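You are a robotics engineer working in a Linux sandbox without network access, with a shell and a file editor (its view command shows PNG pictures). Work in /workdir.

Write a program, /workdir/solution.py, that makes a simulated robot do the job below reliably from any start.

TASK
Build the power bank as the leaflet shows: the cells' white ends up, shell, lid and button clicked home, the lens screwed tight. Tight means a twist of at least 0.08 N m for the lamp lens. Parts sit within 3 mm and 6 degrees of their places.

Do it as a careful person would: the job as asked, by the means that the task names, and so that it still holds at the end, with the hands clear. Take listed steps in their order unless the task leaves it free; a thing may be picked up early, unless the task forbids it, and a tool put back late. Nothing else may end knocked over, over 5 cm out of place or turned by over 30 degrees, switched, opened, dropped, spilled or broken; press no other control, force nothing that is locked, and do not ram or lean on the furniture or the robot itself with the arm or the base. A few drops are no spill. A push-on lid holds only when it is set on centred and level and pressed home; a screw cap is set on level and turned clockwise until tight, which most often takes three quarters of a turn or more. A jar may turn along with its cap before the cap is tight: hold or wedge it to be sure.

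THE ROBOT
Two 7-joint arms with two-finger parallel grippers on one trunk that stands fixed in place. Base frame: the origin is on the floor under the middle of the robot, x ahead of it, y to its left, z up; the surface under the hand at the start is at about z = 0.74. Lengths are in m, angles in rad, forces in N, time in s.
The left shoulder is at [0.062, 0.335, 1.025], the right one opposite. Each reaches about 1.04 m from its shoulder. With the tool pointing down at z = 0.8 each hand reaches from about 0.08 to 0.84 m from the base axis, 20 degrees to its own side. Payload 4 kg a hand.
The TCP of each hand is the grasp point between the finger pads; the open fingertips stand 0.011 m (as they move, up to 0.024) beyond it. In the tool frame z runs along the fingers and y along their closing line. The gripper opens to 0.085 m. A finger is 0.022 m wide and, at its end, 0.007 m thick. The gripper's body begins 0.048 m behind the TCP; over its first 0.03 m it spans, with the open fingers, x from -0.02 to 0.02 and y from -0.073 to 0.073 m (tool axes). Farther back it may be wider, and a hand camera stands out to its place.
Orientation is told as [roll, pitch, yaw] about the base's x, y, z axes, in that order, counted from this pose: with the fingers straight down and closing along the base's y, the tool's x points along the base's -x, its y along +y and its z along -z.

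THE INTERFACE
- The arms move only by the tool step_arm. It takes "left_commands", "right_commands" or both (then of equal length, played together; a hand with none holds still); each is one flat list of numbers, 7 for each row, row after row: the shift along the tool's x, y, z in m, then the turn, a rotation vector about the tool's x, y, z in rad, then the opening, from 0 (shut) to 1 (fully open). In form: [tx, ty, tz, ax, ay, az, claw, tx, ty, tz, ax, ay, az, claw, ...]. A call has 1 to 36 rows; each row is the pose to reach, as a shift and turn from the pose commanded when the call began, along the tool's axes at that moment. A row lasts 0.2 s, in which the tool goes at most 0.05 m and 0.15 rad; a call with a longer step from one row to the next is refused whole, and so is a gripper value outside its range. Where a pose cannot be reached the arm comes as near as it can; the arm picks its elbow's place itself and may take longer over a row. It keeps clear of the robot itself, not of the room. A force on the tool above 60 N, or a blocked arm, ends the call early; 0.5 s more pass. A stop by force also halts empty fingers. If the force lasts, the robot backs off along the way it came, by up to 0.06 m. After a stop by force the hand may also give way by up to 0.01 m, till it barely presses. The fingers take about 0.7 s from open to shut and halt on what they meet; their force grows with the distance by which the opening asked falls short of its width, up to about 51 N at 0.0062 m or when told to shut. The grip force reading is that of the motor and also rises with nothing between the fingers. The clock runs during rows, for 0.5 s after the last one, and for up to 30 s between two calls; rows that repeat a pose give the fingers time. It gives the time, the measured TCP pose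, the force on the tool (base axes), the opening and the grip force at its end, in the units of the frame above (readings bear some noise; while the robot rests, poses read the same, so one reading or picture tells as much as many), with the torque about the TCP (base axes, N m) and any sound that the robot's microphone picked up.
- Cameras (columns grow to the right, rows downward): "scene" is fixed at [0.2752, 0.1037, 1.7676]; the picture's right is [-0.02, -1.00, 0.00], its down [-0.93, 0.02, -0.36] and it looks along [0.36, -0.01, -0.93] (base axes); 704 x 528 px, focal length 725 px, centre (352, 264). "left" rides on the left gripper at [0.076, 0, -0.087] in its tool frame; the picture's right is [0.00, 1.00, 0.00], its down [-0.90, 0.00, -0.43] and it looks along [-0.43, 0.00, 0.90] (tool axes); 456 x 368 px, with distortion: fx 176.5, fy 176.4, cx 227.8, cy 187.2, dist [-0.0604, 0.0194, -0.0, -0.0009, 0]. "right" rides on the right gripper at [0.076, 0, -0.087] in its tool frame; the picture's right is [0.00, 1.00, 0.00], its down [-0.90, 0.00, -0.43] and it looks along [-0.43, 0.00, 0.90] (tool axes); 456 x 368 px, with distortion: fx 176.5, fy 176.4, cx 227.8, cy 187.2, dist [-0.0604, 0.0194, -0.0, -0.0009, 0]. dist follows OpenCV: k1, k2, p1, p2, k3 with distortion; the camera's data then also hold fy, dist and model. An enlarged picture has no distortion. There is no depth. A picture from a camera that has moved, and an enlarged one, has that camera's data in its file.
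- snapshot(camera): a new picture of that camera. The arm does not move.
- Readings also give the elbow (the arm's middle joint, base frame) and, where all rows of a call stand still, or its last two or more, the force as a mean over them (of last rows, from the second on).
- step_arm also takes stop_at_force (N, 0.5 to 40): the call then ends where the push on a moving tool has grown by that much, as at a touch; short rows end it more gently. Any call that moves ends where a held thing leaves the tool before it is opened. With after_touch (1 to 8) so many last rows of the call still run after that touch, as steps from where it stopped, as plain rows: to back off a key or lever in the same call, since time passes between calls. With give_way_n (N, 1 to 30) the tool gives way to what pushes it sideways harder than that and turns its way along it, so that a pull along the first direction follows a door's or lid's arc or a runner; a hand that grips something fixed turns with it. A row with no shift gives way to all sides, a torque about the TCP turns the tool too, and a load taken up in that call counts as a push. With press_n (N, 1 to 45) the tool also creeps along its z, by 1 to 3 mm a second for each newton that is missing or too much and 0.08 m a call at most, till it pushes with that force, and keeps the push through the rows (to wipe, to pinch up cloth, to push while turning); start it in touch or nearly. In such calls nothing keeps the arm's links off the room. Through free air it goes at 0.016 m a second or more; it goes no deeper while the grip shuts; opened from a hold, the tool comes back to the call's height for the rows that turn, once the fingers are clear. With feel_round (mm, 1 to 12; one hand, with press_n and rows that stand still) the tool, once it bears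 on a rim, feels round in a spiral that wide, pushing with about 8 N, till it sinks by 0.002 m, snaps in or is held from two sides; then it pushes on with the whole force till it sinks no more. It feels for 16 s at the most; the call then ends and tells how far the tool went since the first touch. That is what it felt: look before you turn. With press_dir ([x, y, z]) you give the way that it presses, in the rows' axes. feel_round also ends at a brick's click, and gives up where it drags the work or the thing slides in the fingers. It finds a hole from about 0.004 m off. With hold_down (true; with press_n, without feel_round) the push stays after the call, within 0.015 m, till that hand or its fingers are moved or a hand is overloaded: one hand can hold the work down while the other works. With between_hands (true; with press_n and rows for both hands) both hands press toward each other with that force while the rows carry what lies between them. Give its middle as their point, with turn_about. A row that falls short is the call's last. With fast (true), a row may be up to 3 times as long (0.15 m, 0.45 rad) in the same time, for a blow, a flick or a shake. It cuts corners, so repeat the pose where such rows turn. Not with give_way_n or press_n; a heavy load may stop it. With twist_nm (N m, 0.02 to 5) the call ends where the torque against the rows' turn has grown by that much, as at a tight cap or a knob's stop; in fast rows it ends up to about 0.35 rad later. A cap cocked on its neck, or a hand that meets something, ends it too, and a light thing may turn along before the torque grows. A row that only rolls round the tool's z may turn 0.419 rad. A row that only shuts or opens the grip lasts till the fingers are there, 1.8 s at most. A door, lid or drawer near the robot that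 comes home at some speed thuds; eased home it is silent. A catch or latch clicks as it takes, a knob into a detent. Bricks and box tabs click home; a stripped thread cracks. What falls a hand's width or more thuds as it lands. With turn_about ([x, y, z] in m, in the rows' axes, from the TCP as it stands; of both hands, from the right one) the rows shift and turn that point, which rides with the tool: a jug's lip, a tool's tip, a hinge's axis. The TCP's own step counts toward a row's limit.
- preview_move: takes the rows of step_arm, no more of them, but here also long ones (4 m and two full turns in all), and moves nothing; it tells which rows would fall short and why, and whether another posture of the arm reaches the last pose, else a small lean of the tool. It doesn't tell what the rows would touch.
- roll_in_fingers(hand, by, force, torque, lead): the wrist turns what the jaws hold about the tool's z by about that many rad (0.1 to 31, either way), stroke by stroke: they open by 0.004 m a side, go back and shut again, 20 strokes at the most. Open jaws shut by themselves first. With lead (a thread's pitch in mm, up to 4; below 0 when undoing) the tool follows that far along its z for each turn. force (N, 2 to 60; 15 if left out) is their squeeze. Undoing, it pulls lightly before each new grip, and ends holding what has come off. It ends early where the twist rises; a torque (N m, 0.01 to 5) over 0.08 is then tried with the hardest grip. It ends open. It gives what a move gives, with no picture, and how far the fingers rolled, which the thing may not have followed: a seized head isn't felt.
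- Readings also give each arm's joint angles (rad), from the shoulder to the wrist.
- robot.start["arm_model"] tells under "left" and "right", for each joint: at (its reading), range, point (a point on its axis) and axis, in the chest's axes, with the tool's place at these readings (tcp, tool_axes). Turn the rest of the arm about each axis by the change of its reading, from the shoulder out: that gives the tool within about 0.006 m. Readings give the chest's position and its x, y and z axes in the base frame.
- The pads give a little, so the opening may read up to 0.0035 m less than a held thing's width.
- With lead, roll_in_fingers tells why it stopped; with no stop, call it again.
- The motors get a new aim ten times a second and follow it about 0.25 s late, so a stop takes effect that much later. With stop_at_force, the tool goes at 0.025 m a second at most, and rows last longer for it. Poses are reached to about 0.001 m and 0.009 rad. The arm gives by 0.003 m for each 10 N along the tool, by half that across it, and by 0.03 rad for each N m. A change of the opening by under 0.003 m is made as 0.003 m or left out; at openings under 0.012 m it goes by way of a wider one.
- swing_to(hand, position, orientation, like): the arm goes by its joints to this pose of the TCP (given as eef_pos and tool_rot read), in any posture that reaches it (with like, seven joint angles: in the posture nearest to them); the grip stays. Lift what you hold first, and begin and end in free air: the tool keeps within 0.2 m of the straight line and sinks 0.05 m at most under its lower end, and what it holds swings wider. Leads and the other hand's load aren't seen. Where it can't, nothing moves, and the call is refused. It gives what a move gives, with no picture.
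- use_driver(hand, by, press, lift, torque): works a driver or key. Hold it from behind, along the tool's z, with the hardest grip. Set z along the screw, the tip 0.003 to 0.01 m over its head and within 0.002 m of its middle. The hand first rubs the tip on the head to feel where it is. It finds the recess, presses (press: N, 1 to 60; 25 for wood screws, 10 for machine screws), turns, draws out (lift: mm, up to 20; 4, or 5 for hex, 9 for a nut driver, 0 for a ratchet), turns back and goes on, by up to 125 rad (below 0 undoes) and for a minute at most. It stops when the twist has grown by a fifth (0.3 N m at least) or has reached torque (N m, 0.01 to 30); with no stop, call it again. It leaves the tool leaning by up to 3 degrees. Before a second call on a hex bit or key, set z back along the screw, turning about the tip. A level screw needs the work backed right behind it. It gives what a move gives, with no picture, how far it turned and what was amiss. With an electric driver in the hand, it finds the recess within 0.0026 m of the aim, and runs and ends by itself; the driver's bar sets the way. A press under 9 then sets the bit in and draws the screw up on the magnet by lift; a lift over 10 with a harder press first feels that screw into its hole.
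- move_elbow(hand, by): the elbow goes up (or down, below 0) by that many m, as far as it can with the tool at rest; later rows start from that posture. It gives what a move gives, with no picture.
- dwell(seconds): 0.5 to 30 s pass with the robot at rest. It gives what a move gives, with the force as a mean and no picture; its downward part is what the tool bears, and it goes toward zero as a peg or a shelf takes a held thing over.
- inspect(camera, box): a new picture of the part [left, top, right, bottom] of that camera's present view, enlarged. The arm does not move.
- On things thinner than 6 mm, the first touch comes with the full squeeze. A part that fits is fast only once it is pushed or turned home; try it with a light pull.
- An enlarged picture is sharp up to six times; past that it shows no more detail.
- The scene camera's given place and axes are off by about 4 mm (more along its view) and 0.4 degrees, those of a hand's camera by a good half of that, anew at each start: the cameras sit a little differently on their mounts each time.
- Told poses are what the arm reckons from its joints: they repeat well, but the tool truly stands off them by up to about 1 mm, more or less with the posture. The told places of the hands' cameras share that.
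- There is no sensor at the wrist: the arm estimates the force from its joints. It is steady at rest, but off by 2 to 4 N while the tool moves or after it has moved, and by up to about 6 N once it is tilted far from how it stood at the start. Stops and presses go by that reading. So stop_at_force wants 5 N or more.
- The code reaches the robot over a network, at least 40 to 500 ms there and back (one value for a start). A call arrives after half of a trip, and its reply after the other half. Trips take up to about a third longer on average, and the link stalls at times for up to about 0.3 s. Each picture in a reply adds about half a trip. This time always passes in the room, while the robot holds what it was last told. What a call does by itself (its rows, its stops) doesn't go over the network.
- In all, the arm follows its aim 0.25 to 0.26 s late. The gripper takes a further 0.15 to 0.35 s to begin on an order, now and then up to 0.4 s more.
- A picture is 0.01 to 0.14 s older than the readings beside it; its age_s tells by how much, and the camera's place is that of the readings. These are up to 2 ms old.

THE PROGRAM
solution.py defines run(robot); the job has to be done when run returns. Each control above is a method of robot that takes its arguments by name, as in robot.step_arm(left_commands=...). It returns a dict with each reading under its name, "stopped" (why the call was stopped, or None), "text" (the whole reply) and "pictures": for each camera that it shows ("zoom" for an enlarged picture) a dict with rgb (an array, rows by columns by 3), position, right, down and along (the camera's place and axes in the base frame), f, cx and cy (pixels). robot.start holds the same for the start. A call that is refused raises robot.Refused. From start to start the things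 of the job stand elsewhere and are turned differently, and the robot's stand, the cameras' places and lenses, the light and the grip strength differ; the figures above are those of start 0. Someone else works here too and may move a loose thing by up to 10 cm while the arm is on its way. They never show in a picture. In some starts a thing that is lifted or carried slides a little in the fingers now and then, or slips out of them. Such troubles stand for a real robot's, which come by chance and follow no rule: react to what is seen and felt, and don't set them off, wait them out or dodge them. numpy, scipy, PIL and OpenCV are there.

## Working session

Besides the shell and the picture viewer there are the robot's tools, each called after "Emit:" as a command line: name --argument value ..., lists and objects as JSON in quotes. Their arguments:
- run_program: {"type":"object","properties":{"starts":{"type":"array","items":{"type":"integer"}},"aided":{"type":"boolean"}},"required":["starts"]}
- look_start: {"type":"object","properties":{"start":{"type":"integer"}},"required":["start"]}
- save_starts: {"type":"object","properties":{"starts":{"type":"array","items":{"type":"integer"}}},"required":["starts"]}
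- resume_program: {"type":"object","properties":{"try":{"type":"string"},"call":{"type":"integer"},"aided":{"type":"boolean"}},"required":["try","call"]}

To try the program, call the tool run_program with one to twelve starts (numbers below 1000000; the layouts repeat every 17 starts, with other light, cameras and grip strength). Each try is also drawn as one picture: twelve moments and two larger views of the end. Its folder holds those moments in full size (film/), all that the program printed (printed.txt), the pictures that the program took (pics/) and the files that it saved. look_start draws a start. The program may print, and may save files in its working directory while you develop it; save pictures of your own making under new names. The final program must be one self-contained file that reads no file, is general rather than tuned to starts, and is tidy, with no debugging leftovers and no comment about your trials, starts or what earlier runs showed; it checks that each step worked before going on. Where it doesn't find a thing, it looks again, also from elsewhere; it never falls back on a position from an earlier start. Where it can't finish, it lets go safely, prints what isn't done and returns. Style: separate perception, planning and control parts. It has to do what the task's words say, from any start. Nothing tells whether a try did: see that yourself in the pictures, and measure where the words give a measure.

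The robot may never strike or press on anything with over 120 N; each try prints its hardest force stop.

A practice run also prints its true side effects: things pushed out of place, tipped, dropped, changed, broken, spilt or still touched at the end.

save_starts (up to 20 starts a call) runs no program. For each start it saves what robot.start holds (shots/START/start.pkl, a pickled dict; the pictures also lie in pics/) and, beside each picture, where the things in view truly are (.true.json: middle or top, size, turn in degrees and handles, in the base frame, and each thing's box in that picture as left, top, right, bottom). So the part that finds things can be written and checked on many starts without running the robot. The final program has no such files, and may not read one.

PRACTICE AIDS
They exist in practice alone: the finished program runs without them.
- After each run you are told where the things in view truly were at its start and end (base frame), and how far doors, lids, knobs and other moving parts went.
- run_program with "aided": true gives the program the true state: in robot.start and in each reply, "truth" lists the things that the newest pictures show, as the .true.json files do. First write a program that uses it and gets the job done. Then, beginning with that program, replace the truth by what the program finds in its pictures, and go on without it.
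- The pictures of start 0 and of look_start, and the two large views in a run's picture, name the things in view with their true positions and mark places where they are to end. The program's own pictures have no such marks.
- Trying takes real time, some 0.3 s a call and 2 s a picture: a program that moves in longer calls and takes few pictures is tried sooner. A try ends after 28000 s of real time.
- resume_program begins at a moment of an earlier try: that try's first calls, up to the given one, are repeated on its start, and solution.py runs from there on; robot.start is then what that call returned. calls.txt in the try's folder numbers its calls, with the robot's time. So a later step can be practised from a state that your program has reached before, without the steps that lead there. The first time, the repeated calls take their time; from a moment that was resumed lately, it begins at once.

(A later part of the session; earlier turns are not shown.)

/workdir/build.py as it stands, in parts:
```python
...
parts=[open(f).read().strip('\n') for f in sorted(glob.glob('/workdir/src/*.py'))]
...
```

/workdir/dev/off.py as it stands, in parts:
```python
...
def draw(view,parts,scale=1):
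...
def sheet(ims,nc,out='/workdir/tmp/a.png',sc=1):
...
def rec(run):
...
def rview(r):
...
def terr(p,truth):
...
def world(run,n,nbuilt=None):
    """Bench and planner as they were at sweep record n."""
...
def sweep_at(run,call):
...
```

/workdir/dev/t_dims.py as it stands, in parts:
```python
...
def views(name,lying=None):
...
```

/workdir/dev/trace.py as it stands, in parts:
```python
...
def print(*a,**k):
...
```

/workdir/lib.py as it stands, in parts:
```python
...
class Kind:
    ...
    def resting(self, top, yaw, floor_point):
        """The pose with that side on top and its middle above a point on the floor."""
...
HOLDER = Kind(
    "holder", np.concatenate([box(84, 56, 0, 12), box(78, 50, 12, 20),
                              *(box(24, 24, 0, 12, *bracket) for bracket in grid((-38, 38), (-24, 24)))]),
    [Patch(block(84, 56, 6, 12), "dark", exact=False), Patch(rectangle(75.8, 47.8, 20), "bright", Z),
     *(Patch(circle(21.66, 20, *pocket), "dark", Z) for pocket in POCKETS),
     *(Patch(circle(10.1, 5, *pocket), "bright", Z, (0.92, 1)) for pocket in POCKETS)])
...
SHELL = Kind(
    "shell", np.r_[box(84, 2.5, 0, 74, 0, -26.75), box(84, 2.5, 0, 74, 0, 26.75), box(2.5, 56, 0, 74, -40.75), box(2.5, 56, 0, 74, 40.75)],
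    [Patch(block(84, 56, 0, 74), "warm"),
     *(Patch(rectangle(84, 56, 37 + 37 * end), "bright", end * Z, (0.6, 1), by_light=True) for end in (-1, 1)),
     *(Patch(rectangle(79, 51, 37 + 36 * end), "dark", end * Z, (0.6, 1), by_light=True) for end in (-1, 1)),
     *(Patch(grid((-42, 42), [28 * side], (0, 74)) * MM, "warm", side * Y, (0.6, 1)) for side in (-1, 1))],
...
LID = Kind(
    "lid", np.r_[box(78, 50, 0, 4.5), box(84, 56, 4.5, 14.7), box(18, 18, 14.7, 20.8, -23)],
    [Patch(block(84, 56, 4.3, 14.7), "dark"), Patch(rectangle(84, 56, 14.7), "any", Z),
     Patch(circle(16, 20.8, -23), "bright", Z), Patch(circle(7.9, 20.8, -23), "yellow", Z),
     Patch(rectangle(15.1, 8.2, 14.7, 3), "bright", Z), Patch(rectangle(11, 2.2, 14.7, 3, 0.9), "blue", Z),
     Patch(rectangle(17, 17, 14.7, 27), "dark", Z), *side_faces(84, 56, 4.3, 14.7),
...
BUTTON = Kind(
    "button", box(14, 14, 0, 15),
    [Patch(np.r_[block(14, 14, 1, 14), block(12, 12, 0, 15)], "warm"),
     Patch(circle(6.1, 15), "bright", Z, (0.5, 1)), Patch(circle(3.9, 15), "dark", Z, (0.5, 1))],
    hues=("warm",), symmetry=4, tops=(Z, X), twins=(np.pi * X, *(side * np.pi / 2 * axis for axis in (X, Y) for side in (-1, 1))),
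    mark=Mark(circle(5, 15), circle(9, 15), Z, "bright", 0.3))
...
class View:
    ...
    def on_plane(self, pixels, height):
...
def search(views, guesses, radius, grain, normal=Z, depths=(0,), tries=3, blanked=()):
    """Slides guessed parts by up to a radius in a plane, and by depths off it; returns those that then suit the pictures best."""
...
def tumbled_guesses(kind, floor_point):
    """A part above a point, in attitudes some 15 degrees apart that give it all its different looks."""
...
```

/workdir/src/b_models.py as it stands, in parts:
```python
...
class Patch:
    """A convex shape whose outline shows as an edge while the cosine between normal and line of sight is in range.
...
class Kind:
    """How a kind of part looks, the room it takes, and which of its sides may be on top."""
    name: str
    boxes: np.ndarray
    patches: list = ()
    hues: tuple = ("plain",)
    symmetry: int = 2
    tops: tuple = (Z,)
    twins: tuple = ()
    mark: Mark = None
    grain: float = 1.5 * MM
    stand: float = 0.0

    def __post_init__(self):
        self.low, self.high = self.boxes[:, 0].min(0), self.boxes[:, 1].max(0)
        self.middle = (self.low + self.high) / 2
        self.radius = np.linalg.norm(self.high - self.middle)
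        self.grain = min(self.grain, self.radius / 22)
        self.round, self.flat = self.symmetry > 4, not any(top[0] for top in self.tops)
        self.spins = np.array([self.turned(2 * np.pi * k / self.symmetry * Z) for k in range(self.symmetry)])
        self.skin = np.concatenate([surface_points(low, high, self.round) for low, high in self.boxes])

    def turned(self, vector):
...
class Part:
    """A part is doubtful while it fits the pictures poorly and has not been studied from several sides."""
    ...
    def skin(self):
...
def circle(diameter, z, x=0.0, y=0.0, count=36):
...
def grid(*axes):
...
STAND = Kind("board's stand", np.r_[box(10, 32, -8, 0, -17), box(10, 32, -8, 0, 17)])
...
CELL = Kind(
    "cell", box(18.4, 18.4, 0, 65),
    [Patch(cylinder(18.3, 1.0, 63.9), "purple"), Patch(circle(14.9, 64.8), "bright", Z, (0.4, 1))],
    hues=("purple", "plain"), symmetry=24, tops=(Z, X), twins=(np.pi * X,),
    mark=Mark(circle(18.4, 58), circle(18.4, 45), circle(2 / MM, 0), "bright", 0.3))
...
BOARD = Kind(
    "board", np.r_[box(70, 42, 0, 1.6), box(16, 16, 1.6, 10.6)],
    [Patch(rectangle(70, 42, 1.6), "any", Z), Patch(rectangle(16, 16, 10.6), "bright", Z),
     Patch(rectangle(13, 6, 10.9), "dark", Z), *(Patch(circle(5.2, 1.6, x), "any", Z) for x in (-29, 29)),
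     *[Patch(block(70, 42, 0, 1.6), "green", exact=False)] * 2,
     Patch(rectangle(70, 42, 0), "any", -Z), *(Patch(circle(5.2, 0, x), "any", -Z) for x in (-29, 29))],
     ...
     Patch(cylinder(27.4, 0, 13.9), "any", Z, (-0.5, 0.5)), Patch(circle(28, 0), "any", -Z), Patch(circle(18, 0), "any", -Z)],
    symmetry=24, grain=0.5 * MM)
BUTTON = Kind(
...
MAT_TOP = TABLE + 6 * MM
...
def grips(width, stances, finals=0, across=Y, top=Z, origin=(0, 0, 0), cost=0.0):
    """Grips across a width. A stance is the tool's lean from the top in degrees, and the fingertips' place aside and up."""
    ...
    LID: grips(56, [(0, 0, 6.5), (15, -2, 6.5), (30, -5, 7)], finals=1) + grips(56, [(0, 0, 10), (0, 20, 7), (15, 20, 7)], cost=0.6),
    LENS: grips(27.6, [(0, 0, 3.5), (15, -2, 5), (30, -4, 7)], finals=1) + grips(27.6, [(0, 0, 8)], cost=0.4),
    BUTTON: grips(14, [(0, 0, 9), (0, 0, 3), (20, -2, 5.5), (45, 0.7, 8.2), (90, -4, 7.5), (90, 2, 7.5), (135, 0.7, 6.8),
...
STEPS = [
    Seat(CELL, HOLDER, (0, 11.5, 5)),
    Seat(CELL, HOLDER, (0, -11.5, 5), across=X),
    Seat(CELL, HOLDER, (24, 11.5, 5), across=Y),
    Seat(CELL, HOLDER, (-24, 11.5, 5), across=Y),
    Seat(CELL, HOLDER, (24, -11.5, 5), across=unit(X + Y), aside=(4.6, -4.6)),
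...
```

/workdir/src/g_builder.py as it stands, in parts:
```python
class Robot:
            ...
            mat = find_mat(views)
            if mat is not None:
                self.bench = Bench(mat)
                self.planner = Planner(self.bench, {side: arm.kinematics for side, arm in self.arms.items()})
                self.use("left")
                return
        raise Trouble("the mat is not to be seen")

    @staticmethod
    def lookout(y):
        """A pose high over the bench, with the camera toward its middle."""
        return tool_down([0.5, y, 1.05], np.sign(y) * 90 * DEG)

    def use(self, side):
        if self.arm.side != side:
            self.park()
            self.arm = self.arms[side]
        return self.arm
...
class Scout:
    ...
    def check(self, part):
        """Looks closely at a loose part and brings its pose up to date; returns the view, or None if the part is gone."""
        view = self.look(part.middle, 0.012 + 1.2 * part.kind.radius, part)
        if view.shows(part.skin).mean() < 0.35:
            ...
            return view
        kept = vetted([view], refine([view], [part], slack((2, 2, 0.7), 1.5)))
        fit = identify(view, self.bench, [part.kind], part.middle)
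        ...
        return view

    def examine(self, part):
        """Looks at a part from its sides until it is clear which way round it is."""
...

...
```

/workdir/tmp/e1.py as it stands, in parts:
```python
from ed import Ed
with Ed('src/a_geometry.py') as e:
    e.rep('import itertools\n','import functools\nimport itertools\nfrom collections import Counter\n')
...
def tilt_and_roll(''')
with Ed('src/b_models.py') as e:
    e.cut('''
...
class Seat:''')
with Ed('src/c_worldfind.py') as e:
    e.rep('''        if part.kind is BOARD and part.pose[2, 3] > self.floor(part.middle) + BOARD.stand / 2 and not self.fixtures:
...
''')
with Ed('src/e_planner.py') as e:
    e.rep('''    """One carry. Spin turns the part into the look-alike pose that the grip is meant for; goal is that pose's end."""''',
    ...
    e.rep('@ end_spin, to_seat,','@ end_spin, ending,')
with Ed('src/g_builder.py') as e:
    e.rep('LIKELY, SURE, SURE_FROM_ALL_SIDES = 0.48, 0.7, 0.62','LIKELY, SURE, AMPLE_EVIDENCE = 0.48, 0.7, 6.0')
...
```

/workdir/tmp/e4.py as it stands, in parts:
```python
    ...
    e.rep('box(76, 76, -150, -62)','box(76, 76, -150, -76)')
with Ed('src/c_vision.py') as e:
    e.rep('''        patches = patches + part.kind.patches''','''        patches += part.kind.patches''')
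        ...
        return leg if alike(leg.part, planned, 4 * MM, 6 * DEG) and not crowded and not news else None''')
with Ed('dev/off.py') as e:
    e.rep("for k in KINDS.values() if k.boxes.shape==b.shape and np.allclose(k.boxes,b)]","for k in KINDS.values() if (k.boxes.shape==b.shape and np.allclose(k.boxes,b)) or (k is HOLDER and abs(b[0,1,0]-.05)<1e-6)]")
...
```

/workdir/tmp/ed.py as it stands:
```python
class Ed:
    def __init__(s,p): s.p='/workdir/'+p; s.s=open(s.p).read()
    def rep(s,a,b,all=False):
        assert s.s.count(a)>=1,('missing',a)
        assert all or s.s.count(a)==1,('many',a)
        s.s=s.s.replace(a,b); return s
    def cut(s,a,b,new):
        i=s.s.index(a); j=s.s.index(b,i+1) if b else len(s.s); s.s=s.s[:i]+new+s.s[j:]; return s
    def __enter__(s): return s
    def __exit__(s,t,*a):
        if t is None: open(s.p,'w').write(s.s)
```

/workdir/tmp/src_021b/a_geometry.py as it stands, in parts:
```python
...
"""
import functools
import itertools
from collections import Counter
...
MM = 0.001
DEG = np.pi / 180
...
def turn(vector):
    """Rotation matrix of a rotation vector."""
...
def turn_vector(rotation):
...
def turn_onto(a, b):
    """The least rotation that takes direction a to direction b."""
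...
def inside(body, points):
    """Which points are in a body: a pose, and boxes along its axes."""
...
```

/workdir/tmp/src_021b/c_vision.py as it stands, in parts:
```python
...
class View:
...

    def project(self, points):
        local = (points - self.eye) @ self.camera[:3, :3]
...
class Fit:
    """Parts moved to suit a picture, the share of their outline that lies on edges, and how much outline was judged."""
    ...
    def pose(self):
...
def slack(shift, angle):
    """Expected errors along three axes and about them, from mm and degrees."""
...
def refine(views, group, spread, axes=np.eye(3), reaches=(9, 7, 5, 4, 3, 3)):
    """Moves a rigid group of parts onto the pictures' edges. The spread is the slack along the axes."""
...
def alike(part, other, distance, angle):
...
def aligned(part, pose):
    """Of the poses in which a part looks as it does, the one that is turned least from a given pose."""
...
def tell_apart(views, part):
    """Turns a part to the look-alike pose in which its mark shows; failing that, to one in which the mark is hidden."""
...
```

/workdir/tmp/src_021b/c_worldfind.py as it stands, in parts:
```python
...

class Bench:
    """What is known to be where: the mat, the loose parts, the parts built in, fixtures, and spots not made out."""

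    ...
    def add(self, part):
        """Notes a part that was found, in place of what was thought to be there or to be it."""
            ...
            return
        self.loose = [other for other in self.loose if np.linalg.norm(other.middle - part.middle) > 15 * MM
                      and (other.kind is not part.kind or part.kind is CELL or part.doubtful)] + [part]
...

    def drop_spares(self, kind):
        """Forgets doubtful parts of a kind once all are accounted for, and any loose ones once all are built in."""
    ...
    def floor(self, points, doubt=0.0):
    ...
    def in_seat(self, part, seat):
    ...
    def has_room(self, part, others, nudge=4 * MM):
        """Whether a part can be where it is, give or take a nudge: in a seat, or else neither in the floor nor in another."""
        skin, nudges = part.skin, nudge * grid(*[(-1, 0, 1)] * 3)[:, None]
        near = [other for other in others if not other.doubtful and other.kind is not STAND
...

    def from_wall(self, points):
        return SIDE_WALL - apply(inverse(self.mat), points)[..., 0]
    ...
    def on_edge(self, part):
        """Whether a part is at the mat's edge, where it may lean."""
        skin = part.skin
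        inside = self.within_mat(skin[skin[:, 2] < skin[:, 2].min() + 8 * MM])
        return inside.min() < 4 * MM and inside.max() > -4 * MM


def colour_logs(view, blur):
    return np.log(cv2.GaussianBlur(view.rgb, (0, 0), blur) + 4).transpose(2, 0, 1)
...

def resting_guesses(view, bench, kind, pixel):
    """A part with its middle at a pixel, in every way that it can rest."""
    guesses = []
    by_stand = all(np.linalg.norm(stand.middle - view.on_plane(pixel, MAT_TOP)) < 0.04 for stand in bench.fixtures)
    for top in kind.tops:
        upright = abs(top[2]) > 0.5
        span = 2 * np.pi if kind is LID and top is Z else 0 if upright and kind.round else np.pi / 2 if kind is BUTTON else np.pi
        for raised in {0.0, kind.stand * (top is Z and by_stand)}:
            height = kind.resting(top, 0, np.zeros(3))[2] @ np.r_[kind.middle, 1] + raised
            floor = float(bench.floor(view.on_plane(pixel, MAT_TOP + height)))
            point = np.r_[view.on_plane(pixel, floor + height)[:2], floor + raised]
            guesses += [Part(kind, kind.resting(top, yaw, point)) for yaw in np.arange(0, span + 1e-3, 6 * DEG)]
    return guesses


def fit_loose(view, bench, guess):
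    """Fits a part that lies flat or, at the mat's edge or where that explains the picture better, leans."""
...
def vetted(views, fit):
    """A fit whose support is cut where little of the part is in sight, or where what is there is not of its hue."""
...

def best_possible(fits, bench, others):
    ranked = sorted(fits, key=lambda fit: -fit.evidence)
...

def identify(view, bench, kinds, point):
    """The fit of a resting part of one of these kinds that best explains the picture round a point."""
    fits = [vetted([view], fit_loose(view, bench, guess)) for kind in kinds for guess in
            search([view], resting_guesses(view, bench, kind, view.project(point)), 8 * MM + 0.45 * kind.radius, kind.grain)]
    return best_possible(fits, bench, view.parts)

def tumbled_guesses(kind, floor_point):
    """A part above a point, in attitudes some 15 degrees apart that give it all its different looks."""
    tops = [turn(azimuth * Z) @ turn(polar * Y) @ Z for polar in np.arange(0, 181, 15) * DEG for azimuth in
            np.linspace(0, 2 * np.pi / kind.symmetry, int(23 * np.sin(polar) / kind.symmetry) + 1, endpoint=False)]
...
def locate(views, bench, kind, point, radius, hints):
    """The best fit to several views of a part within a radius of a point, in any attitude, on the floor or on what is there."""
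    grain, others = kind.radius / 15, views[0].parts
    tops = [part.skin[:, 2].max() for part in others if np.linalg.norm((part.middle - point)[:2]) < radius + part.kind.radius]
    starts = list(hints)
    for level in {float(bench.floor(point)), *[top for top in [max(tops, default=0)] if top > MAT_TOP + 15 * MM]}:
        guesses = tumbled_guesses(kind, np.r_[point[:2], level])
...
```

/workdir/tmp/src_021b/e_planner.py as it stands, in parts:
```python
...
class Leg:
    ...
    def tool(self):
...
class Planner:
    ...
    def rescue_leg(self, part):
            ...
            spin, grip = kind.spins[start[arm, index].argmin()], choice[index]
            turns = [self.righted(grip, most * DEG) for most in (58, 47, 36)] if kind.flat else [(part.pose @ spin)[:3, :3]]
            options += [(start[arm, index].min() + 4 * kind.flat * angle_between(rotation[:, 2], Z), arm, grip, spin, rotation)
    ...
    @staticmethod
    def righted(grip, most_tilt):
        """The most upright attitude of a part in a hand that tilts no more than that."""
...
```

```bash
cd /workdir/tmp && python3 - <<'E'
from ed import Ed
with Ed('src/a_geometry.py') as e:
    e.rep('import functools\n','import copy\nimport functools\n')
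with Ed('src/b_models.py') as e:
    e.rep('''    """How a kind of part looks, the room it takes, and which of its sides may be on top."""''','''    """How a kind of part looks, the room it takes, which of its sides may be on top, and from what tilt it falls upright."""''')
    e.rep('''    stand: float = 0.0

    def __post''','''    stand: float = 0.0
    tips_back: float = 90 * DEG

    def __post''')
    e.rep('symmetry=24, grain=0.5 * MM)','symmetry=24, grain=0.5 * MM, tips_back=40 * DEG)')
    e.rep('LENS: grips(27.6, [(0, 0, 3.5), (15, -2, 5), (30, -4, 7)], finals=1)','LENS: grips(27.6, [(0, 0, 3.5), (15, -2, 5), (30, -4, 7), (45, 0, 8)], finals=1)')
with Ed('src/c_vision.py') as e:
    e.rep('''    def project(self, points):''','''    def without(self, part):
        """The same view, in which a known part is not taken to hide anything."""
        view = copy.copy(self)
        view.parts = [other for other in self.parts if other is not part]
        return view

    def project(self, points):''')
with Ed('src/c_worldfind.py') as e:
    e.rep('''class Bench:
''','''def clash(part, other, nudge):
    """Whether two parts would be in each other, even after a nudge."""
    if STAND in (part.kind, other.kind) or np.linalg.norm(other.middle - part.middle) > other.kind.radius + part.kind.radius:
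        return False
    nudges = nudge * grid(*[(-1, 0, 1)] * 3)[:, None]
    return (inside(other.body, part.skin[::3] + nudges).any(1) | inside(part.body, other.skin[::3] - nudges).any(1)).all()


class Bench:
''')
    e.cut('''        self.loose = [other for other in self.loose if np.linalg.norm(other.middle - part.middle) > 15 * MM''','''    def drop_spares''','''        same = [other for other in self.loose if np.linalg.norm(other.middle - part.middle) < 15 * MM
                or not part.doubtful and (other.kind is part.kind is not CELL or clash(part, other, 2 * MM))]
        self.loose = [other for other in self.loose if other not in same] + [part]
        self.drop_spares(part.kind)
        on_stand = part.pose[2, 2] > 0.99 and abs(part.pose[2, 3] - MAT_TOP - BOARD.stand) < 4 * MM
        if part.kind is BOARD and on_stand and not part.doubtful and not self.fixtures:
            self.fixtures.append(Part(STAND, part.pose))

''')
    e.cut('''        skin, nudges = part.skin, nudge * grid''','''    def from_wall''','''        skin = part.skin
        above_floor = (skin[:, 2] - self.floor(skin, -4 * MM)).min() > -4 * MM - nudge
        return (above_floor and not any(clash(part, other, nudge) for other in others if not other.doubtful)
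                or any(self.in_seat(part, seat) for seat in STEPS))

''')
    e.cut('''def best_possible(fits, bench, others):''','''def identify(''','''def obstacles(views, bench, point):
    """The known parts round a point, less the loose ones that no longer show where they were."""
    return [part for part in views[0].parts if part not in bench.loose or np.linalg.norm(part.middle - point) < 0.15
            and refine([view.without(part) for view in views], [part], slack(2, 2), reaches=(6, 4, 3)).support > 0.45]


def best_possible(fits, bench, others):
    ranked = sorted(fits, key=lambda fit: -fit.evidence)
    return next((fit for fit in ranked if bench.has_room(fit.parts[0], others)), Fit([]))


''')
    e.rep('return best_possible(fits, bench, view.parts)','return best_possible(fits, bench, obstacles([view], bench, point))')
    e.rep('grain, others = kind.radius / 15, views[0].parts','grain, others = kind.radius / 15, obstacles(views, bench, point)')
with Ed('src/e_planner.py') as e:
    e.rep('turns = [self.righted(grip, most * DEG) for most','turns = [self.righted(kind, grip, most * DEG) for most')
    e.cut('''    def righted(grip, most_tilt):''','''    @staticmethod
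    def grounded''','''    def righted(kind, grip, most_tilt):
        """The most upright attitude of a part in a hand that tilts no more than that; on edge if it would not fall upright."""
        back = -grip.tool[:3, 2]
        way = turn_vector(turn_onto(back, Z))
        tilt = max(np.linalg.norm(way) - most_tilt, 0)
        tilt = 90 * DEG if kind.tips_back < tilt < 90 * DEG else tilt
        return turn_onto(turn(way * (1 - tilt / (np.linalg.norm(way) + 1e-9))) @ back, Z)

''')
with Ed('src/g_builder.py') as e:
    e.cut('''        kept = vetted([view], refine([view], [part], slack((2, 2, 0.7), 1.5)))''','''    def examine(''','''        fit = kept = vetted([view], refine([view], [part], slack((2, 2, 0.7), 1.5)))
        if part.studied and kept.support > self.LIKELY and alike(kept.parts[0], part, 7 * MM, 15 * DEG):
            tell_apart([view], part)
            return view
        fresh = identify(view, self.bench, [part.kind], part.middle)
        if fresh.parts:
            toppled = not alike(Part(part.kind, aligned(fresh.parts[0], part.pose)), part, np.inf, 45 * DEG)
            fit = kept if kept.support > fresh.support + (-0.1 if toppled and kept.support > self.SURE else 0.05) else fresh
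        if fit.support < self.LIKELY:
            self.bench.loose.remove(part)
            return None
        seen = Part(part.kind, aligned(fit.parts[0], part.pose))
        part.told_apart &= alike(seen, part, 9 * MM, 15 * DEG)
        part.pose, part.studied = seen.pose, False
        part.doubtful = fit.support < self.SURE or part.upside_down
        tell_apart([view], part)
        self.bench.add(part)
        return view

''')
E
cd .. && python3 build.py && cat dev/t_loc.py dev/t_reg.py
```

```text
2070 lines
# replays recorded studies: t_loc.py RUN[:kind[:from-to]] ...
import sys; sys.path.insert(0,'/workdir/dev')
from off import *
import collections,os
for a in sys.argv[1:]:
    run,kind,rng=(a.split(':')+['',''])[:3]; G=collections.defaultdict(list); lo,hi=map(int,rng.split('-')) if rng else (0,9999)
    for n,r in rec(run).items():
        if r['tag']=='locate' and kind in r['kind'] and lo<=n<=hi: G[r['call0']].append(r)
    for rs in G.values():
        r=rs[0]; K=KINDS[r['kind']]; vs=[rview(x)[0] for x in rs]; t0=time.time(); b,_=world(run,sweep_at(run,r['call0']))
        f=locate(vs,b,K,r['point'],r.get('radius',float(os.environ.get('SPREAD',15))*MM+.6*K.radius),[Part(K,h) for h in r['hints']])
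        ts=[t['centre'] for x in rs for t in x['truth'] if K.name in t['name']]
        d=min([np.linalg.norm((np.array(t)-r['point'])[:2]) for t in ts],default=9)
        print(run,r['n'],K.name,'true at %.0f'%(d*1e3),*(['s%.2f e%.0f ev%.0f'%(f.support,f.extent,f.evidence),tilt(f.parts[0]),*[np.round(x) for x in terr(f.parts[0],rs[-1]['truth'])]] if f.parts else []),'%.0fs'%(time.time()-t0),flush=True)
# regression of identify / fit_held on recorded views
import sys; sys.path.insert(0,'/workdir/dev')
from off import *
import os,collections
S=collections.defaultdict(list); t0=time.time()
for path in sorted(sum((glob.glob('/workdir/runs/'+a) for a in sys.argv[1:]),[])):
    run=os.path.basename(path)
    for n,r in rec(run).items():
        if r['tag']=='identify' and r['parts']:
            v,(old,)=rview(r); b=Bench(r['mat']); f=identify(v,b,[KINDS[k] for k in r['kinds']],r['point'])
        elif r['tag']=='held' and os.environ.get('HELD'):
            v,(old,)=rview(r); f=fit_held(v,Part(old.kind,r['guess']))
        else: continue
        if not f.parts:
            if np.linalg.norm(terr(old,r["truth"])[0])<20: print(run,n,old.kind.name,"NONE")
            continue
        p=f.parts[0]; e,t=terr(p,r['truth']); eo,_=terr(old,r['truth'])
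        if r['tag']=='identify' and not np.linalg.norm(eo)<20 and f.support<.48: continue
        if r['tag']=='identify': S['seen',old.kind.name].append(v.shows(old.skin).mean())
        S[r['tag'],old.kind.name].append(f.support)
        if p.kind is not old.kind or np.linalg.norm(p.middle-old.middle)>.7*MM or f.support<.7: print(run,n,r['tag'],old.kind.name,p.kind.name,'s%.2f'%f.support,'new',e.round(1),tilt(p),'old',eo.round(1),tilt(old),'true',t)
for k in sorted(S): print(k,len(S[k]),np.percentile(S[k],[0,10,50]).round(2))
print(time.time()-t0)
```

```bash
cd /workdir && sed -i 's/clash(part, other, 2 \* MM))\]/clash(part, other, 4 * MM))]/' src/c_worldfind.py && python3 - <<'E'
s=open('dev/t_loc.py').read()
s=s.replace("        f=locate(","        fixup(vs,b)\n        f=locate(")
open('dev/t_loc.py','w').write(s)
s=open('dev/t_reg.py').read()
s=s.replace("b=Bench(r['mat']); f=identify","b=Bench(r['mat']); fixup([v],b); f=identify")
open('dev/t_reg.py','w').write(s)
open('dev/off.py','a').write('''def fixup(vs,b):
    """share the views' known parts, and tell the bench which are loose"""
    ps=vs[0].parts; hs=[p for p in ps if p.kind is HOLDER]
    for v in vs: v.parts=ps
    b.loose=[p for p in ps if p.kind not in (HOLDER,STAND) and not (hs and np.linalg.norm((p.middle-hs[0].middle)[:2])<.035)]
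''')
E
python3 build.py && (python3 dev/t_loc.py 024_start66:shell:105-150 > tmp/o1.txt & python3 dev/t_reg.py '022_start6[12]' 020_start58 > tmp/o2.txt; wait; cat tmp/o1.txt tmp/o2.txt)
```

```text
2070 lines
024_start66 105 shell true at 13 s0.57 e68 ev12 96 [-1.  0.  2.] 0 9s
024_start66 108 shell true at 90 s0.16 e87 ev-21 102 [-25.  54.  94.] 0 21s
024_start66 111 shell true at 250 24s
024_start66 114 shell true at 8 s0.48 e136 ev10 90 [8. 2. 9.] 0 9s
024_start66 148 shell true at 5 s0.57 e65 ev11 85 [-1.  1.  3.] 0 9s
020_start58 6 identify cell cell s0.56 new [-0.2 -0.8  0.5] 0 old [-0.2 -0.8  0.5] 0 true 0
020_start58 14 identify shell shell s0.52 new [ 2.5 -6.8 14. ] 90 old [ 2.5 -6.8 14. ] 90 true 90
020_start58 16 identify board board s0.90 new [ 1.2 -1.  -0.5] 0 old [ 0.7 -0.7  0.3] 0 true 0
020_start58 75 identify board board s0.96 new [ 0.1 -1.  -1.7] 1 old [ 0.2 -0.3 -0.2] 1 true 0
020_start58 84 identify shell shell s0.67 new [ 0.6 -0.1  0.5] 90 old [ 0.6 -0.1  0.5] 90 true 90
020_start58 85 identify shell shell s0.35 new [-3.1 -6.4 -0.1] 90 old [-9.  -2.7 14.7] 90 true 90
020_start58 111 identify lens lens s0.92 new [-0.   0.1  0.5] 0 old [-0.2  0.1 -0.5] 0 true 0
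022_start61 17 identify board board s0.87 new [ 1.8 -1.2 -7.2] 0 old [-0.2  0.8  0.1] 0 true 0
022_start61 69 identify board board s0.98 new [-0.4  1.3 -1.1] 0 old [0.2 1.3 0.1] 0 true 0
022_start62 16 identify lens lens s0.92 new [-2.2  0.9  1.3] 3 old [-2.1  0.6  0.6] 0 true 0
022_start62 109 identify lens lens s0.92 new [-1.3  0.6  0.1] 0 old [-1.4  0.6 -0.7] 0 true 0
('identify', 'board') 8 [0.86 0.86 0.89]
('identify', 'button') 13 [0.74 0.85 1.  ]
('identify', 'cell') 57 [0.56 0.79 0.97]
('identify', 'cover') 8 [0.87 0.92 0.97]
('identify', 'holder') 3 [1. 1. 1.]
('identify', 'lens') 8 [0.73 0.79 0.92]
('identify', 'lid') 7 [0.87 0.88 0.92]
('identify', 'shell') 19 [0.35 0.64 0.97]
('seen', 'board') 8 [0.96 0.97 0.99]
('seen', 'button') 13 [0.84 1.   1.  ]
('seen', 'cell') 57 [0.96 1.   1.  ]
('seen', 'cover') 8 [0.6  0.88 1.  ]
('seen', 'holder') 3 [1. 1. 1.]
('seen', 'lens') 8 [0.71 0.91 1.  ]
('seen', 'lid') 7 [0.92 0.95 1.  ]
('seen', 'shell') 19 [0.35 0.48 0.81]
79.1546995639801
```

```bash
cd /workdir && cat > tmp/d.py <<'E'
import sys; sys.path.insert(0,'/workdir/dev')
from off import *
run='024_start66'; rs=[rec(run)[n] for n in (105,106,107)]; r=rs[0]; vs=[rview(x)[0] for x in rs]; b,_=world(run,sweep_at(run,r['call0'])); fixup(vs,b)
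t=[t for t in r['truth'] if 'shell' in t['name']][0]; print(t)
p=Part(SHELL,SHELL.resting(Z,t['yaw']*DEG,np.r_[t['centre'][:2],MAT_TOP]))
f=refine(vs,[p],slack(4,8)); print(f.support,f.extent,vetted(vs,f).support)
ob=obstacles(vs,b,r['point']); print([(o.kind.name,o.middle) for o in ob],[(o.kind.name,o.middle) for o in vs[0].parts],b.has_room(f.parts[0],ob))
g=search(vs,tumbled_guesses(SHELL,np.r_[r['point'][:2],MAT_TOP]),r['radius'],SHELL.radius/15,Z,np.arange(-9*MM,22*MM,2*SHELL.radius/15),40,[])
for x in g[:14]: print(tilt(x),terr(x,r['truth'])[0],round(vetted(vs,Fit([x],1)).support,2),b.has_room(x,ob,8*MM))
sheet([draw(v,f.parts) for v in vs],3)
E
python3 tmp/d.py
```

```text
{'name': 'power bank shell', 'centre': [0.574, -0.219, 0.783], 'size': [0.084, 0.056, 0.074], 'yaw': 110.0, 'tilt': 0, 'foot_top_z': [0.746, 0.82]}
0.9500497460642618 200.40103536138932 0.9500497460642618
[('button', array([ 0.47, -0.19,  0.75])), ('lid', array([ 0.7 , -0.31,  0.76]))] [('button', array([ 0.47, -0.19,  0.75])), ('lens', array([ 0.58, -0.27,  0.76])), ('lid', array([ 0.7 , -0.31,  0.76]))] True
90 [0.91 2.6  4.34] 1 True
90 [0.91 2.6  4.34] 1 True
90 [4.95 2.6  1.82] 1 True
90 [4.95 2.6  1.82] 1 True
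90 [-3.13 -1.45 -4.  ] 1 True
90 [-3.13 -1.45 -4.  ] 1 True
75 [-3.13 -1.45  4.15] 1 True
105 [-3.13 -1.45  4.15] 1 True
90 [-7.17 -1.45  1.82] 1 True
90 [-7.17 -1.45  1.82] 1 True
90 [0.91 6.64 1.82] 1 True
90 [0.91 6.64 1.82] 1 True
60 [0.91 2.6  8.87] 1 True
120 [0.91 2.6  8.87] 1 True
```

```bash
cd /workdir/tmp && python3 - <<'E'
from ed import Ed
with Ed('src/c_worldfind.py') as e:
    e.cut('def resting_guesses(','def fit_loose(','''def resting_guesses(view, bench, kind, pixel):
    """For each way that a part can rest: the part with its middle at a pixel, turned every way."""
    by_stand = all(np.linalg.norm(stand.middle - view.on_plane(pixel, MAT_TOP)) < 0.04 for stand in bench.fixtures)
    for top in kind.tops:
        upright = abs(top[2]) > 0.5
        span = 360 if kind is LID and top is Z else 1 if upright and kind.round else 90 if kind is BUTTON else 180
        for raised in {0.0, kind.stand * (top is Z and by_stand)}:
            height = kind.resting(top, 0, np.zeros(3))[2] @ np.r_[kind.middle, 1] + raised
            floor = float(bench.floor(view.on_plane(pixel, MAT_TOP + height)))
            point = np.r_[view.on_plane(pixel, floor + height)[:2], floor + raised]
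            yield [Part(kind, kind.resting(top, yaw, point)) for yaw in np.arange(0, span, 6) * DEG]


''')
    e.cut('''    fits = [vetted([view], fit_loose(view, bench, guess)) for kind in kinds for guess in''','''    return best_possible(fits, bench, obstacles([view]''','''    starts = [start for kind in kinds for guesses in resting_guesses(view, bench, kind, view.project(point))
              for start in search([view], guesses, 8 * MM + 0.45 * kind.radius, kind.grain, tries=2)]
    fits = [vetted([view], fit_loose(view, bench, start)) for start in starts]
''')
    e.rep('for polar in np.arange(0, 181, 15) * DEG for azimuth in','for polar in np.arange(0, 181 if kind.flat else 91, 15) * DEG for azimuth in')
    e.rep('''    starts = list(hints)
''','''    starts = [*hints, *(start for guesses in resting_guesses(views[0], bench, kind, views[0].project(point))
                        for start in search(views, guesses, radius, grain, tries=1))]
''')
E
cd .. && python3 build.py && (python3 dev/t_loc.py 024_start66:shell:105-150 021_start54:shell > tmp/o1.txt & python3 dev/t_reg.py '022_start6[12]' 020_start58 > tmp/o2.txt; wait; cat tmp/o1.txt; grep -v seen tmp/o2.txt)
```

```text
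2070 lines
024_start66 105 shell true at 13 s0.95 e200 ev110 0 [-1. -1.  0.] 0 7s
024_start66 108 shell true at 90 s0.16 e87 ev-21 78 [-25.  54.  94.] 0 14s
024_start66 111 shell true at 250 17s
024_start66 114 shell true at 8 s0.91 e189 ev97 1 [-1. -1. -0.] 0 7s
024_start66 148 shell true at 5 s0.96 e190 ev106 0 [-1. -1.  0.] 0 7s
021_start54 260 shell true at 7 s0.97 e138 ev79 90 [0. 1. 1.] 90 7s
021_start54 265 shell true at 7 s0.96 e138 ev78 90 [0. 1. 1.] 90 7s
021_start54 270 shell true at 7 s0.97 e138 ev79 90 [0. 1. 1.] 90 6s
021_start54 275 shell true at 7 s0.97 e138 ev78 90 [0. 1. 1.] 90 7s
021_start54 280 shell true at 7 s0.95 e138 ev76 90 [0. 1. 1.] 90 7s
021_start54 285 shell true at 7 s0.96 e138 ev78 90 [0. 1. 1.] 90 6s
021_start54 290 shell true at 7 s0.96 e138 ev77 90 [0. 1. 1.] 90 6s
020_start58 6 identify cell cell s0.56 new [-0.2 -0.8  0.5] 0 old [-0.2 -0.8  0.5] 0 true 0
020_start58 14 identify shell shell s0.52 new [ 2.5 -6.8 14. ] 90 old [ 2.5 -6.8 14. ] 90 true 90
020_start58 16 identify board board s0.90 new [ 1.2 -1.  -0.5] 0 old [ 0.7 -0.7  0.3] 0 true 0
020_start58 75 identify board board s0.96 new [ 0.1 -1.  -1.7] 1 old [ 0.2 -0.3 -0.2] 1 true 0
020_start58 84 identify shell shell s0.67 new [ 0.6 -0.1  0.5] 90 old [ 0.6 -0.1  0.5] 90 true 90
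020_start58 85 identify shell shell s0.46 new [-14.  -14.1  13.7] 90 old [-9.  -2.7 14.7] 90 true 90
020_start58 111 identify lens lens s0.92 new [-0.   0.1  0.5] 0 old [-0.2  0.1 -0.5] 0 true 0
022_start61 17 identify board board s0.87 new [ 1.8 -1.2 -7.2] 0 old [-0.2  0.8  0.1] 0 true 0
022_start61 51 identify cell cell s0.80 new [-1.1  0.9 -2.2] 90 old [-1.1 -0.  -0.8] 90 true 90
022_start61 69 identify board board s0.98 new [-0.4  1.3 -1.1] 0 old [0.2 1.3 0.1] 0 true 0
022_start62 16 identify lens lens s0.92 new [-2.2  0.9  1.3] 3 old [-2.1  0.6  0.6] 0 true 0
022_start62 61 identify cell cell s0.72 new [ 4.4  0.6 -0.9] 90 old [-1.3  0.5 -0.9] 90 true 90
022_start62 109 identify lens lens s0.92 new [-1.3  0.6  0.1] 0 old [-1.4  0.6 -0.7] 0 true 0
022_start62 124 identify button button s0.92 new [-1.7  1.7  0.4] 8 old [-0.8  0.7  0.3] 0 true 90
('identify', 'board') 8 [0.86 0.86 0.89]
('identify', 'button') 13 [0.85 0.92 1.  ]
('identify', 'cell') 57 [0.56 0.78 0.97]
('identify', 'cover') 8 [0.87 0.92 0.97]
('identify', 'holder') 3 [1. 1. 1.]
('identify', 'lens') 8 [0.73 0.79 0.92]
('identify', 'lid') 7 [0.87 0.88 0.92]
('identify', 'shell') 19 [0.46 0.64 0.97]
109.80622720718384
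```

```bash
cd /workdir && cat > tmp/d.py <<'E'
import sys; sys.path.insert(0,'/workdir/dev')
from off import *
ims=[]
for run,n in [('022_start62',61),('022_start61',51),('020_start58',85)]:
    r=rec(run)[n]; v,(old,)=rview(r); b=Bench(r['mat']); fixup([v],b); kind=old.kind
    for guesses in resting_guesses(v,b,kind,v.project(r['point'])):
        for s in search([v],guesses,8*MM+.45*kind.radius,kind.grain,tries=4):
            f=vetted([v],fit_loose(v,b,s)); print(n,tilt(s),terr(s,r['truth'])[0],'->',terr(f.parts[0],r['truth'])[0],tilt(f.parts[0]),'s%.2f e%.0f'%(f.support,f.extent))
    ims+=[draw(v,identify(v,b,[kind],r['point']).parts)]
sheet(ims,3)
E
python3 tmp/d.py
```

```text
61 0 [ 8.36  0.26 23.5 ] -> [ 9.64  0.63 23.35] 0 s0.28 e36
61 90 [6.24 0.08 0.2 ] -> [ 4.38  0.59 -0.95] 90 s0.72 e23
61 90 [6.24 0.08 0.2 ] -> [ 4.48  0.59 -0.94] 90 s0.72 e23
61 90 [6.24 4.54 0.2 ] -> [ 8.2   0.65 -0.95] 90 s0.75 e23
61 90 [ 6.24 -5.85  0.2 ] -> [ 7.89 -6.5   0.24] 90 s0.16 e24
51 0 [ -0.99 -10.02  23.5 ] -> [ -0.97 -10.02  23.54] 0 s0.27 e35
51 90 [-1.1   2.05  0.2 ] -> [-1.14  0.87 -2.15] 90 s0.80 e23
51 90 [ 21.16 -23.19   0.2 ] -> [ 21.87 -23.39   0.21] 90 s0.41 e24
51 90 [ 21.16 -23.19   0.2 ] -> [ 21.97 -23.39   0.22] 90 s0.41 e24
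51 90 [-23.37 -23.19   0.2 ] -> [-23.97 -23.36   0.21] 90 s0.41 e24
85 0 [-4.3  -7.54  9.  ] -> [-1.03 -5.31  9.18] 0 s0.18 e73
85 0 [ 5.83 -8.99  9.  ] -> [ 3.83 -9.9   9.02] 0 s0.22 e76
85 0 [-7.19  4.03  9.  ] -> [-5.58  2.8   8.98] 0 s0.07 e74
85 0 [-7.19 -1.75  9.  ] -> [-6.77 -2.35  8.89] 0 s0.08 e75
85 90 [-0.89  0.93  0.  ] -> [-0.59  0.01  0.83] 90 s0.12 e53
85 90 [-5.23 -6.31  0.  ] -> [-3.08 -6.38 -0.14] 90 s0.35 e53
85 90 [-5.23 -1.97  0.  ] -> [-4.07 -2.11 -0.03] 90 s0.03 e52
85 90 [-2.34  0.93  0.  ] -> [-0.88  0.49 -0.49] 90 s0.08 e43
85 90 [-9.09 -2.44 14.  ] -> [-9.04 -2.74 14.65] 90 s0.66 e26
85 90 [-14.87 -14.01  14.  ] -> [-13.98 -14.13  13.73] 90 s0.46 e26
85 90 [-11.98  -8.22  14.  ] -> [-10.47  -7.11  14.09] 90 s0.19 e26
85 90 [-11.98 -18.35  14.  ] -> [-13.94 -14.13  13.68] 90 s0.46 e26
```

View /workdir/tmp/a.png

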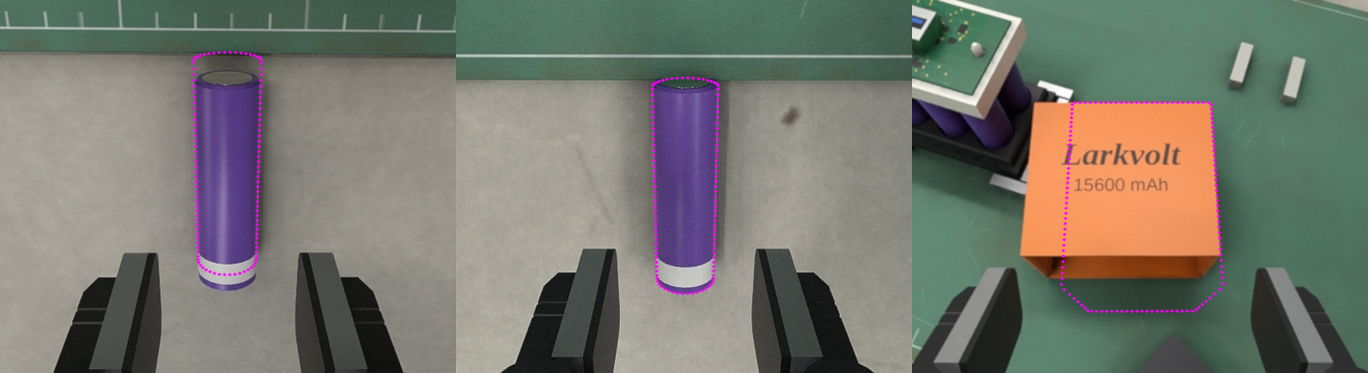

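```bash
cd /workdir/tmp && python3 - <<'E'
from ed import Ed
with Ed('src/c_worldfind.py') as e:
    e.rep('''        span = 360 if kind is LID and top is Z else 1 if upright and kind.round else 90 if kind is BUTTON else 180
''','''        span = 360 / kind.symmetry if upright else 360 if kind.round else 180
''')
    e.rep('for yaw in np.arange(0, span, 6) * DEG]','for yaw in np.arange(0, span, 15 if upright and kind.round else 6) * DEG]')
with Ed('src/b_models.py') as e:
    e.rep('''Patch(circle(14.9, 64.8), "bright", Z, (0.4, 1))],''','''Patch(circle(14.9, 64.8), "bright", Z, (0.4, 1)),
     Patch(circle(14.9, 0.2), "any", -Z, (0.25, 1))],''')
E
cd .. && python3 build.py && (python3 dev/t_reg.py '022_start6[3]' '020_start5[12]' > tmp/o1.txt & python3 dev/t_reg.py '022_start6[12]' 020_start58 > tmp/o2.txt; wait; grep -hv seen tmp/o1.txt tmp/o2.txt | cut -c1-130)
```

```text
2071 lines
020_start51 17 identify lens lens s0.85 new [ 0.1 -1.   0.7] 4 old [ 0.2 -0.6  1.4] 4 true 0
020_start51 18 identify board board s0.93 new [ 0.7 -1.1 -0.3] 0 old [ 0.4 -0.7  0.9] 1 true 0
020_start51 77 identify board board s0.92 new [-0.5 -0.7 -0.5] 0 old [-0.2 -0.7  0.5] 0 true 0
020_start51 81 identify board board s0.88 new [-0.2 -2.6  3.9] 0 old [-0.5 -0.9  0.4] 0 true 0
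020_start51 119 identify lid lid s0.53 new [-8.7  2.2  1.3] 169 old [-6.9  2.8  3.2] 169 true 10
020_start51 126 identify lens lens s0.81 new [-0.5  1.5  1.3] 0 old [-0.7  1.   0.5] 0 true 0
020_start51 128 identify lid lid s0.57 new [-3.1  4.6  4.1] 9 old [-2.8  4.5  3.5] 8 true 10
020_start51 133 identify lens lens s0.79 new [-0.1  0.6  1.2] 0 old [-0.4  0.3  0.4] 0 true 0
020_start51 137 identify lens lens s0.86 new [0.8 0.8 1. ] 0 old [0.4 0.6 0.2] 0 true 0
020_start51 141 identify lens lens s0.81 new [0.4 0.7 1.4] 0 old [0.  0.4 0.5] 0 true 0
020_start51 145 identify lens lens s0.89 new [0.6 0.4 1.2] 0 old [0.3 0.2 0.4] 0 true 0
020_start51 149 identify lens lens s0.80 new [-0.   1.4  1.1] 0 old [-0.4  1.2  0.4] 0 true 0
020_start51 153 identify lens lens s0.88 new [-0.4  0.6  1. ] 0 old [-0.8  0.4  0.3] 0 true 0
020_start51 157 identify lens lens s0.79 new [-0.3  1.2  1.2] 0 old [-0.6  1.   0.5] 0 true 0
020_start51 161 identify lens lens s0.89 new [-0.1  0.7  1.1] 0 old [-0.5  0.5  0.4] 0 true 0
020_start51 165 identify lens lens s0.83 new [-0.1  0.6  1.1] 0 old [-0.4  0.4  0.4] 0 true 0
020_start51 169 identify lens lens s0.87 new [0.4 0.8 1. ] 0 old [0.1 0.6 0.3] 0 true 0
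020_start51 173 identify lens lens s0.79 new [0.5 0.7 1.2] 0 old [0.1 0.4 0.4] 0 true 0
020_start52 91 identify board board s0.94 new [-0.8 -0.5 -1.4] 0 old [-0.5 -0.4 -0.4] 0 true 0
022_start63 11 identify shell shell s0.56 new [-1.  10.7 14.1] 90 old [-1.  10.7 14.1] 90 true 90
022_start63 16 identify board board s0.90 new [ 1.2 -2.3 -7.4] 0 old [-0.5 -0.2 -0.5] 0 true 0
022_start63 18 identify lens lens s0.75 new [-0.1 -1.  -1.2] 7 old [1.4 0.2 1. ] 16 true 14
022_start63 69 identify board board s0.94 new [0.9 1.4 0.4] 0 old [1.3 1.8 1.6] 0 true 0
022_start63 94 identify cell cell s0.59 new [-126.7  -78.6  -27.8] 90 old [-126.7  -78.7  -27.8] 90 true 0
022_start63 98 identify lens lens s0.68 new [1.1 0.6 0.5] 16 old [-1.   1.1 -2. ] 0 true 14
('identify', 'board') 9 [0.86 0.88 0.9 ]
('identify', 'button') 8 [0.86 0.89 1.  ]
('identify', 'cell') 58 [0.59 0.94 0.97]
('identify', 'cover') 8 [0.93 0.95 0.98]
('identify', 'holder') 3 [1. 1. 1.]
('identify', 'lens') 19 [0.68 0.75 0.81]
('identify', 'lid') 9 [0.53 0.57 0.85]
('identify', 'shell') 17 [0.56 0.81 0.99]
131.6332893371582
020_start58 6 identify cell cell s0.56 new [-0.2 -0.8  0.5] 0 old [-0.2 -0.8  0.5] 0 true 0
020_start58 14 identify shell shell s0.52 new [ 2.5 -6.8 14. ] 90 old [ 2.5 -6.8 14. ] 90 true 90
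020_start58 16 identify board board s0.90 new [ 1.2 -1.  -0.5] 0 old [ 0.7 -0.7  0.3] 0 true 0
020_start58 75 identify board board s0.96 new [ 0.1 -1.  -1.7] 1 old [ 0.2 -0.3 -0.2] 1 true 0
020_start58 84 identify shell shell s0.67 new [ 0.6 -0.1  0.5] 90 old [ 0.6 -0.1  0.5] 90 true 90
020_start58 85 identify shell shell s0.46 new [-14.  -14.1  13.7] 90 old [-9.  -2.7 14.7] 90 true 90
020_start58 111 identify lens lens s0.92 new [-0.   0.1  0.5] 0 old [-0.2  0.1 -0.5] 0 true 0
022_start61 2 identify cell cell s0.81 new [-1.2 -0.7  0. ] 90 old [-1.1 -0.5 -0.7] 90 true 90
022_start61 17 identify board board s0.87 new [ 1.8 -1.2 -7.2] 0 old [-0.2  0.8  0.1] 0 true 0
022_start61 51 identify cell cell s0.73 new [-1.1  0.6 -1.8] 90 old [-1.1 -0.  -0.8] 90 true 90
022_start61 69 identify board board s0.98 new [-0.4  1.3 -1.1] 0 old [0.2 1.3 0.1] 0 true 0
022_start62 13 identify cell cell s0.77 new [-1.3  0.   0.1] 90 old [ 8.4  0.1 -0. ] 90 true 90
022_start62 16 identify lens lens s0.92 new [-2.2  0.9  1.3] 3 old [-2.1  0.6  0.6] 0 true 0
022_start62 60 identify cell cell s0.83 new [-0.6  0.1 -0.8] 90 old [-1.3  0.1 -0. ] 90 true 90
022_start62 61 identify cell cell s0.72 new [ 4.5  0.6 -0.9] 90 old [-1.3  0.5 -0.9] 90 true 90
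022_start62 109 identify lens lens s0.92 new [-1.3  0.6  0.1] 0 old [-1.4  0.6 -0.7] 0 true 0
022_start62 124 identify button button s0.92 new [ 0.4 -0.2 -0.7] 90 old [-0.8  0.7  0.3] 0 true 90
('identify', 'board') 8 [0.86 0.86 0.89]
('identify', 'button') 13 [0.85 0.92 1.  ]
('identify', 'cell') 57 [0.56 0.78 0.97]
('identify', 'cover') 8 [0.87 0.92 0.97]
('identify', 'holder') 3 [1. 1. 1.]
('identify', 'lens') 8 [0.73 0.79 0.92]
('identify', 'lid') 7 [0.87 0.88 0.92]
('identify', 'shell') 19 [0.46 0.64 0.97]
116.8989806175232
```

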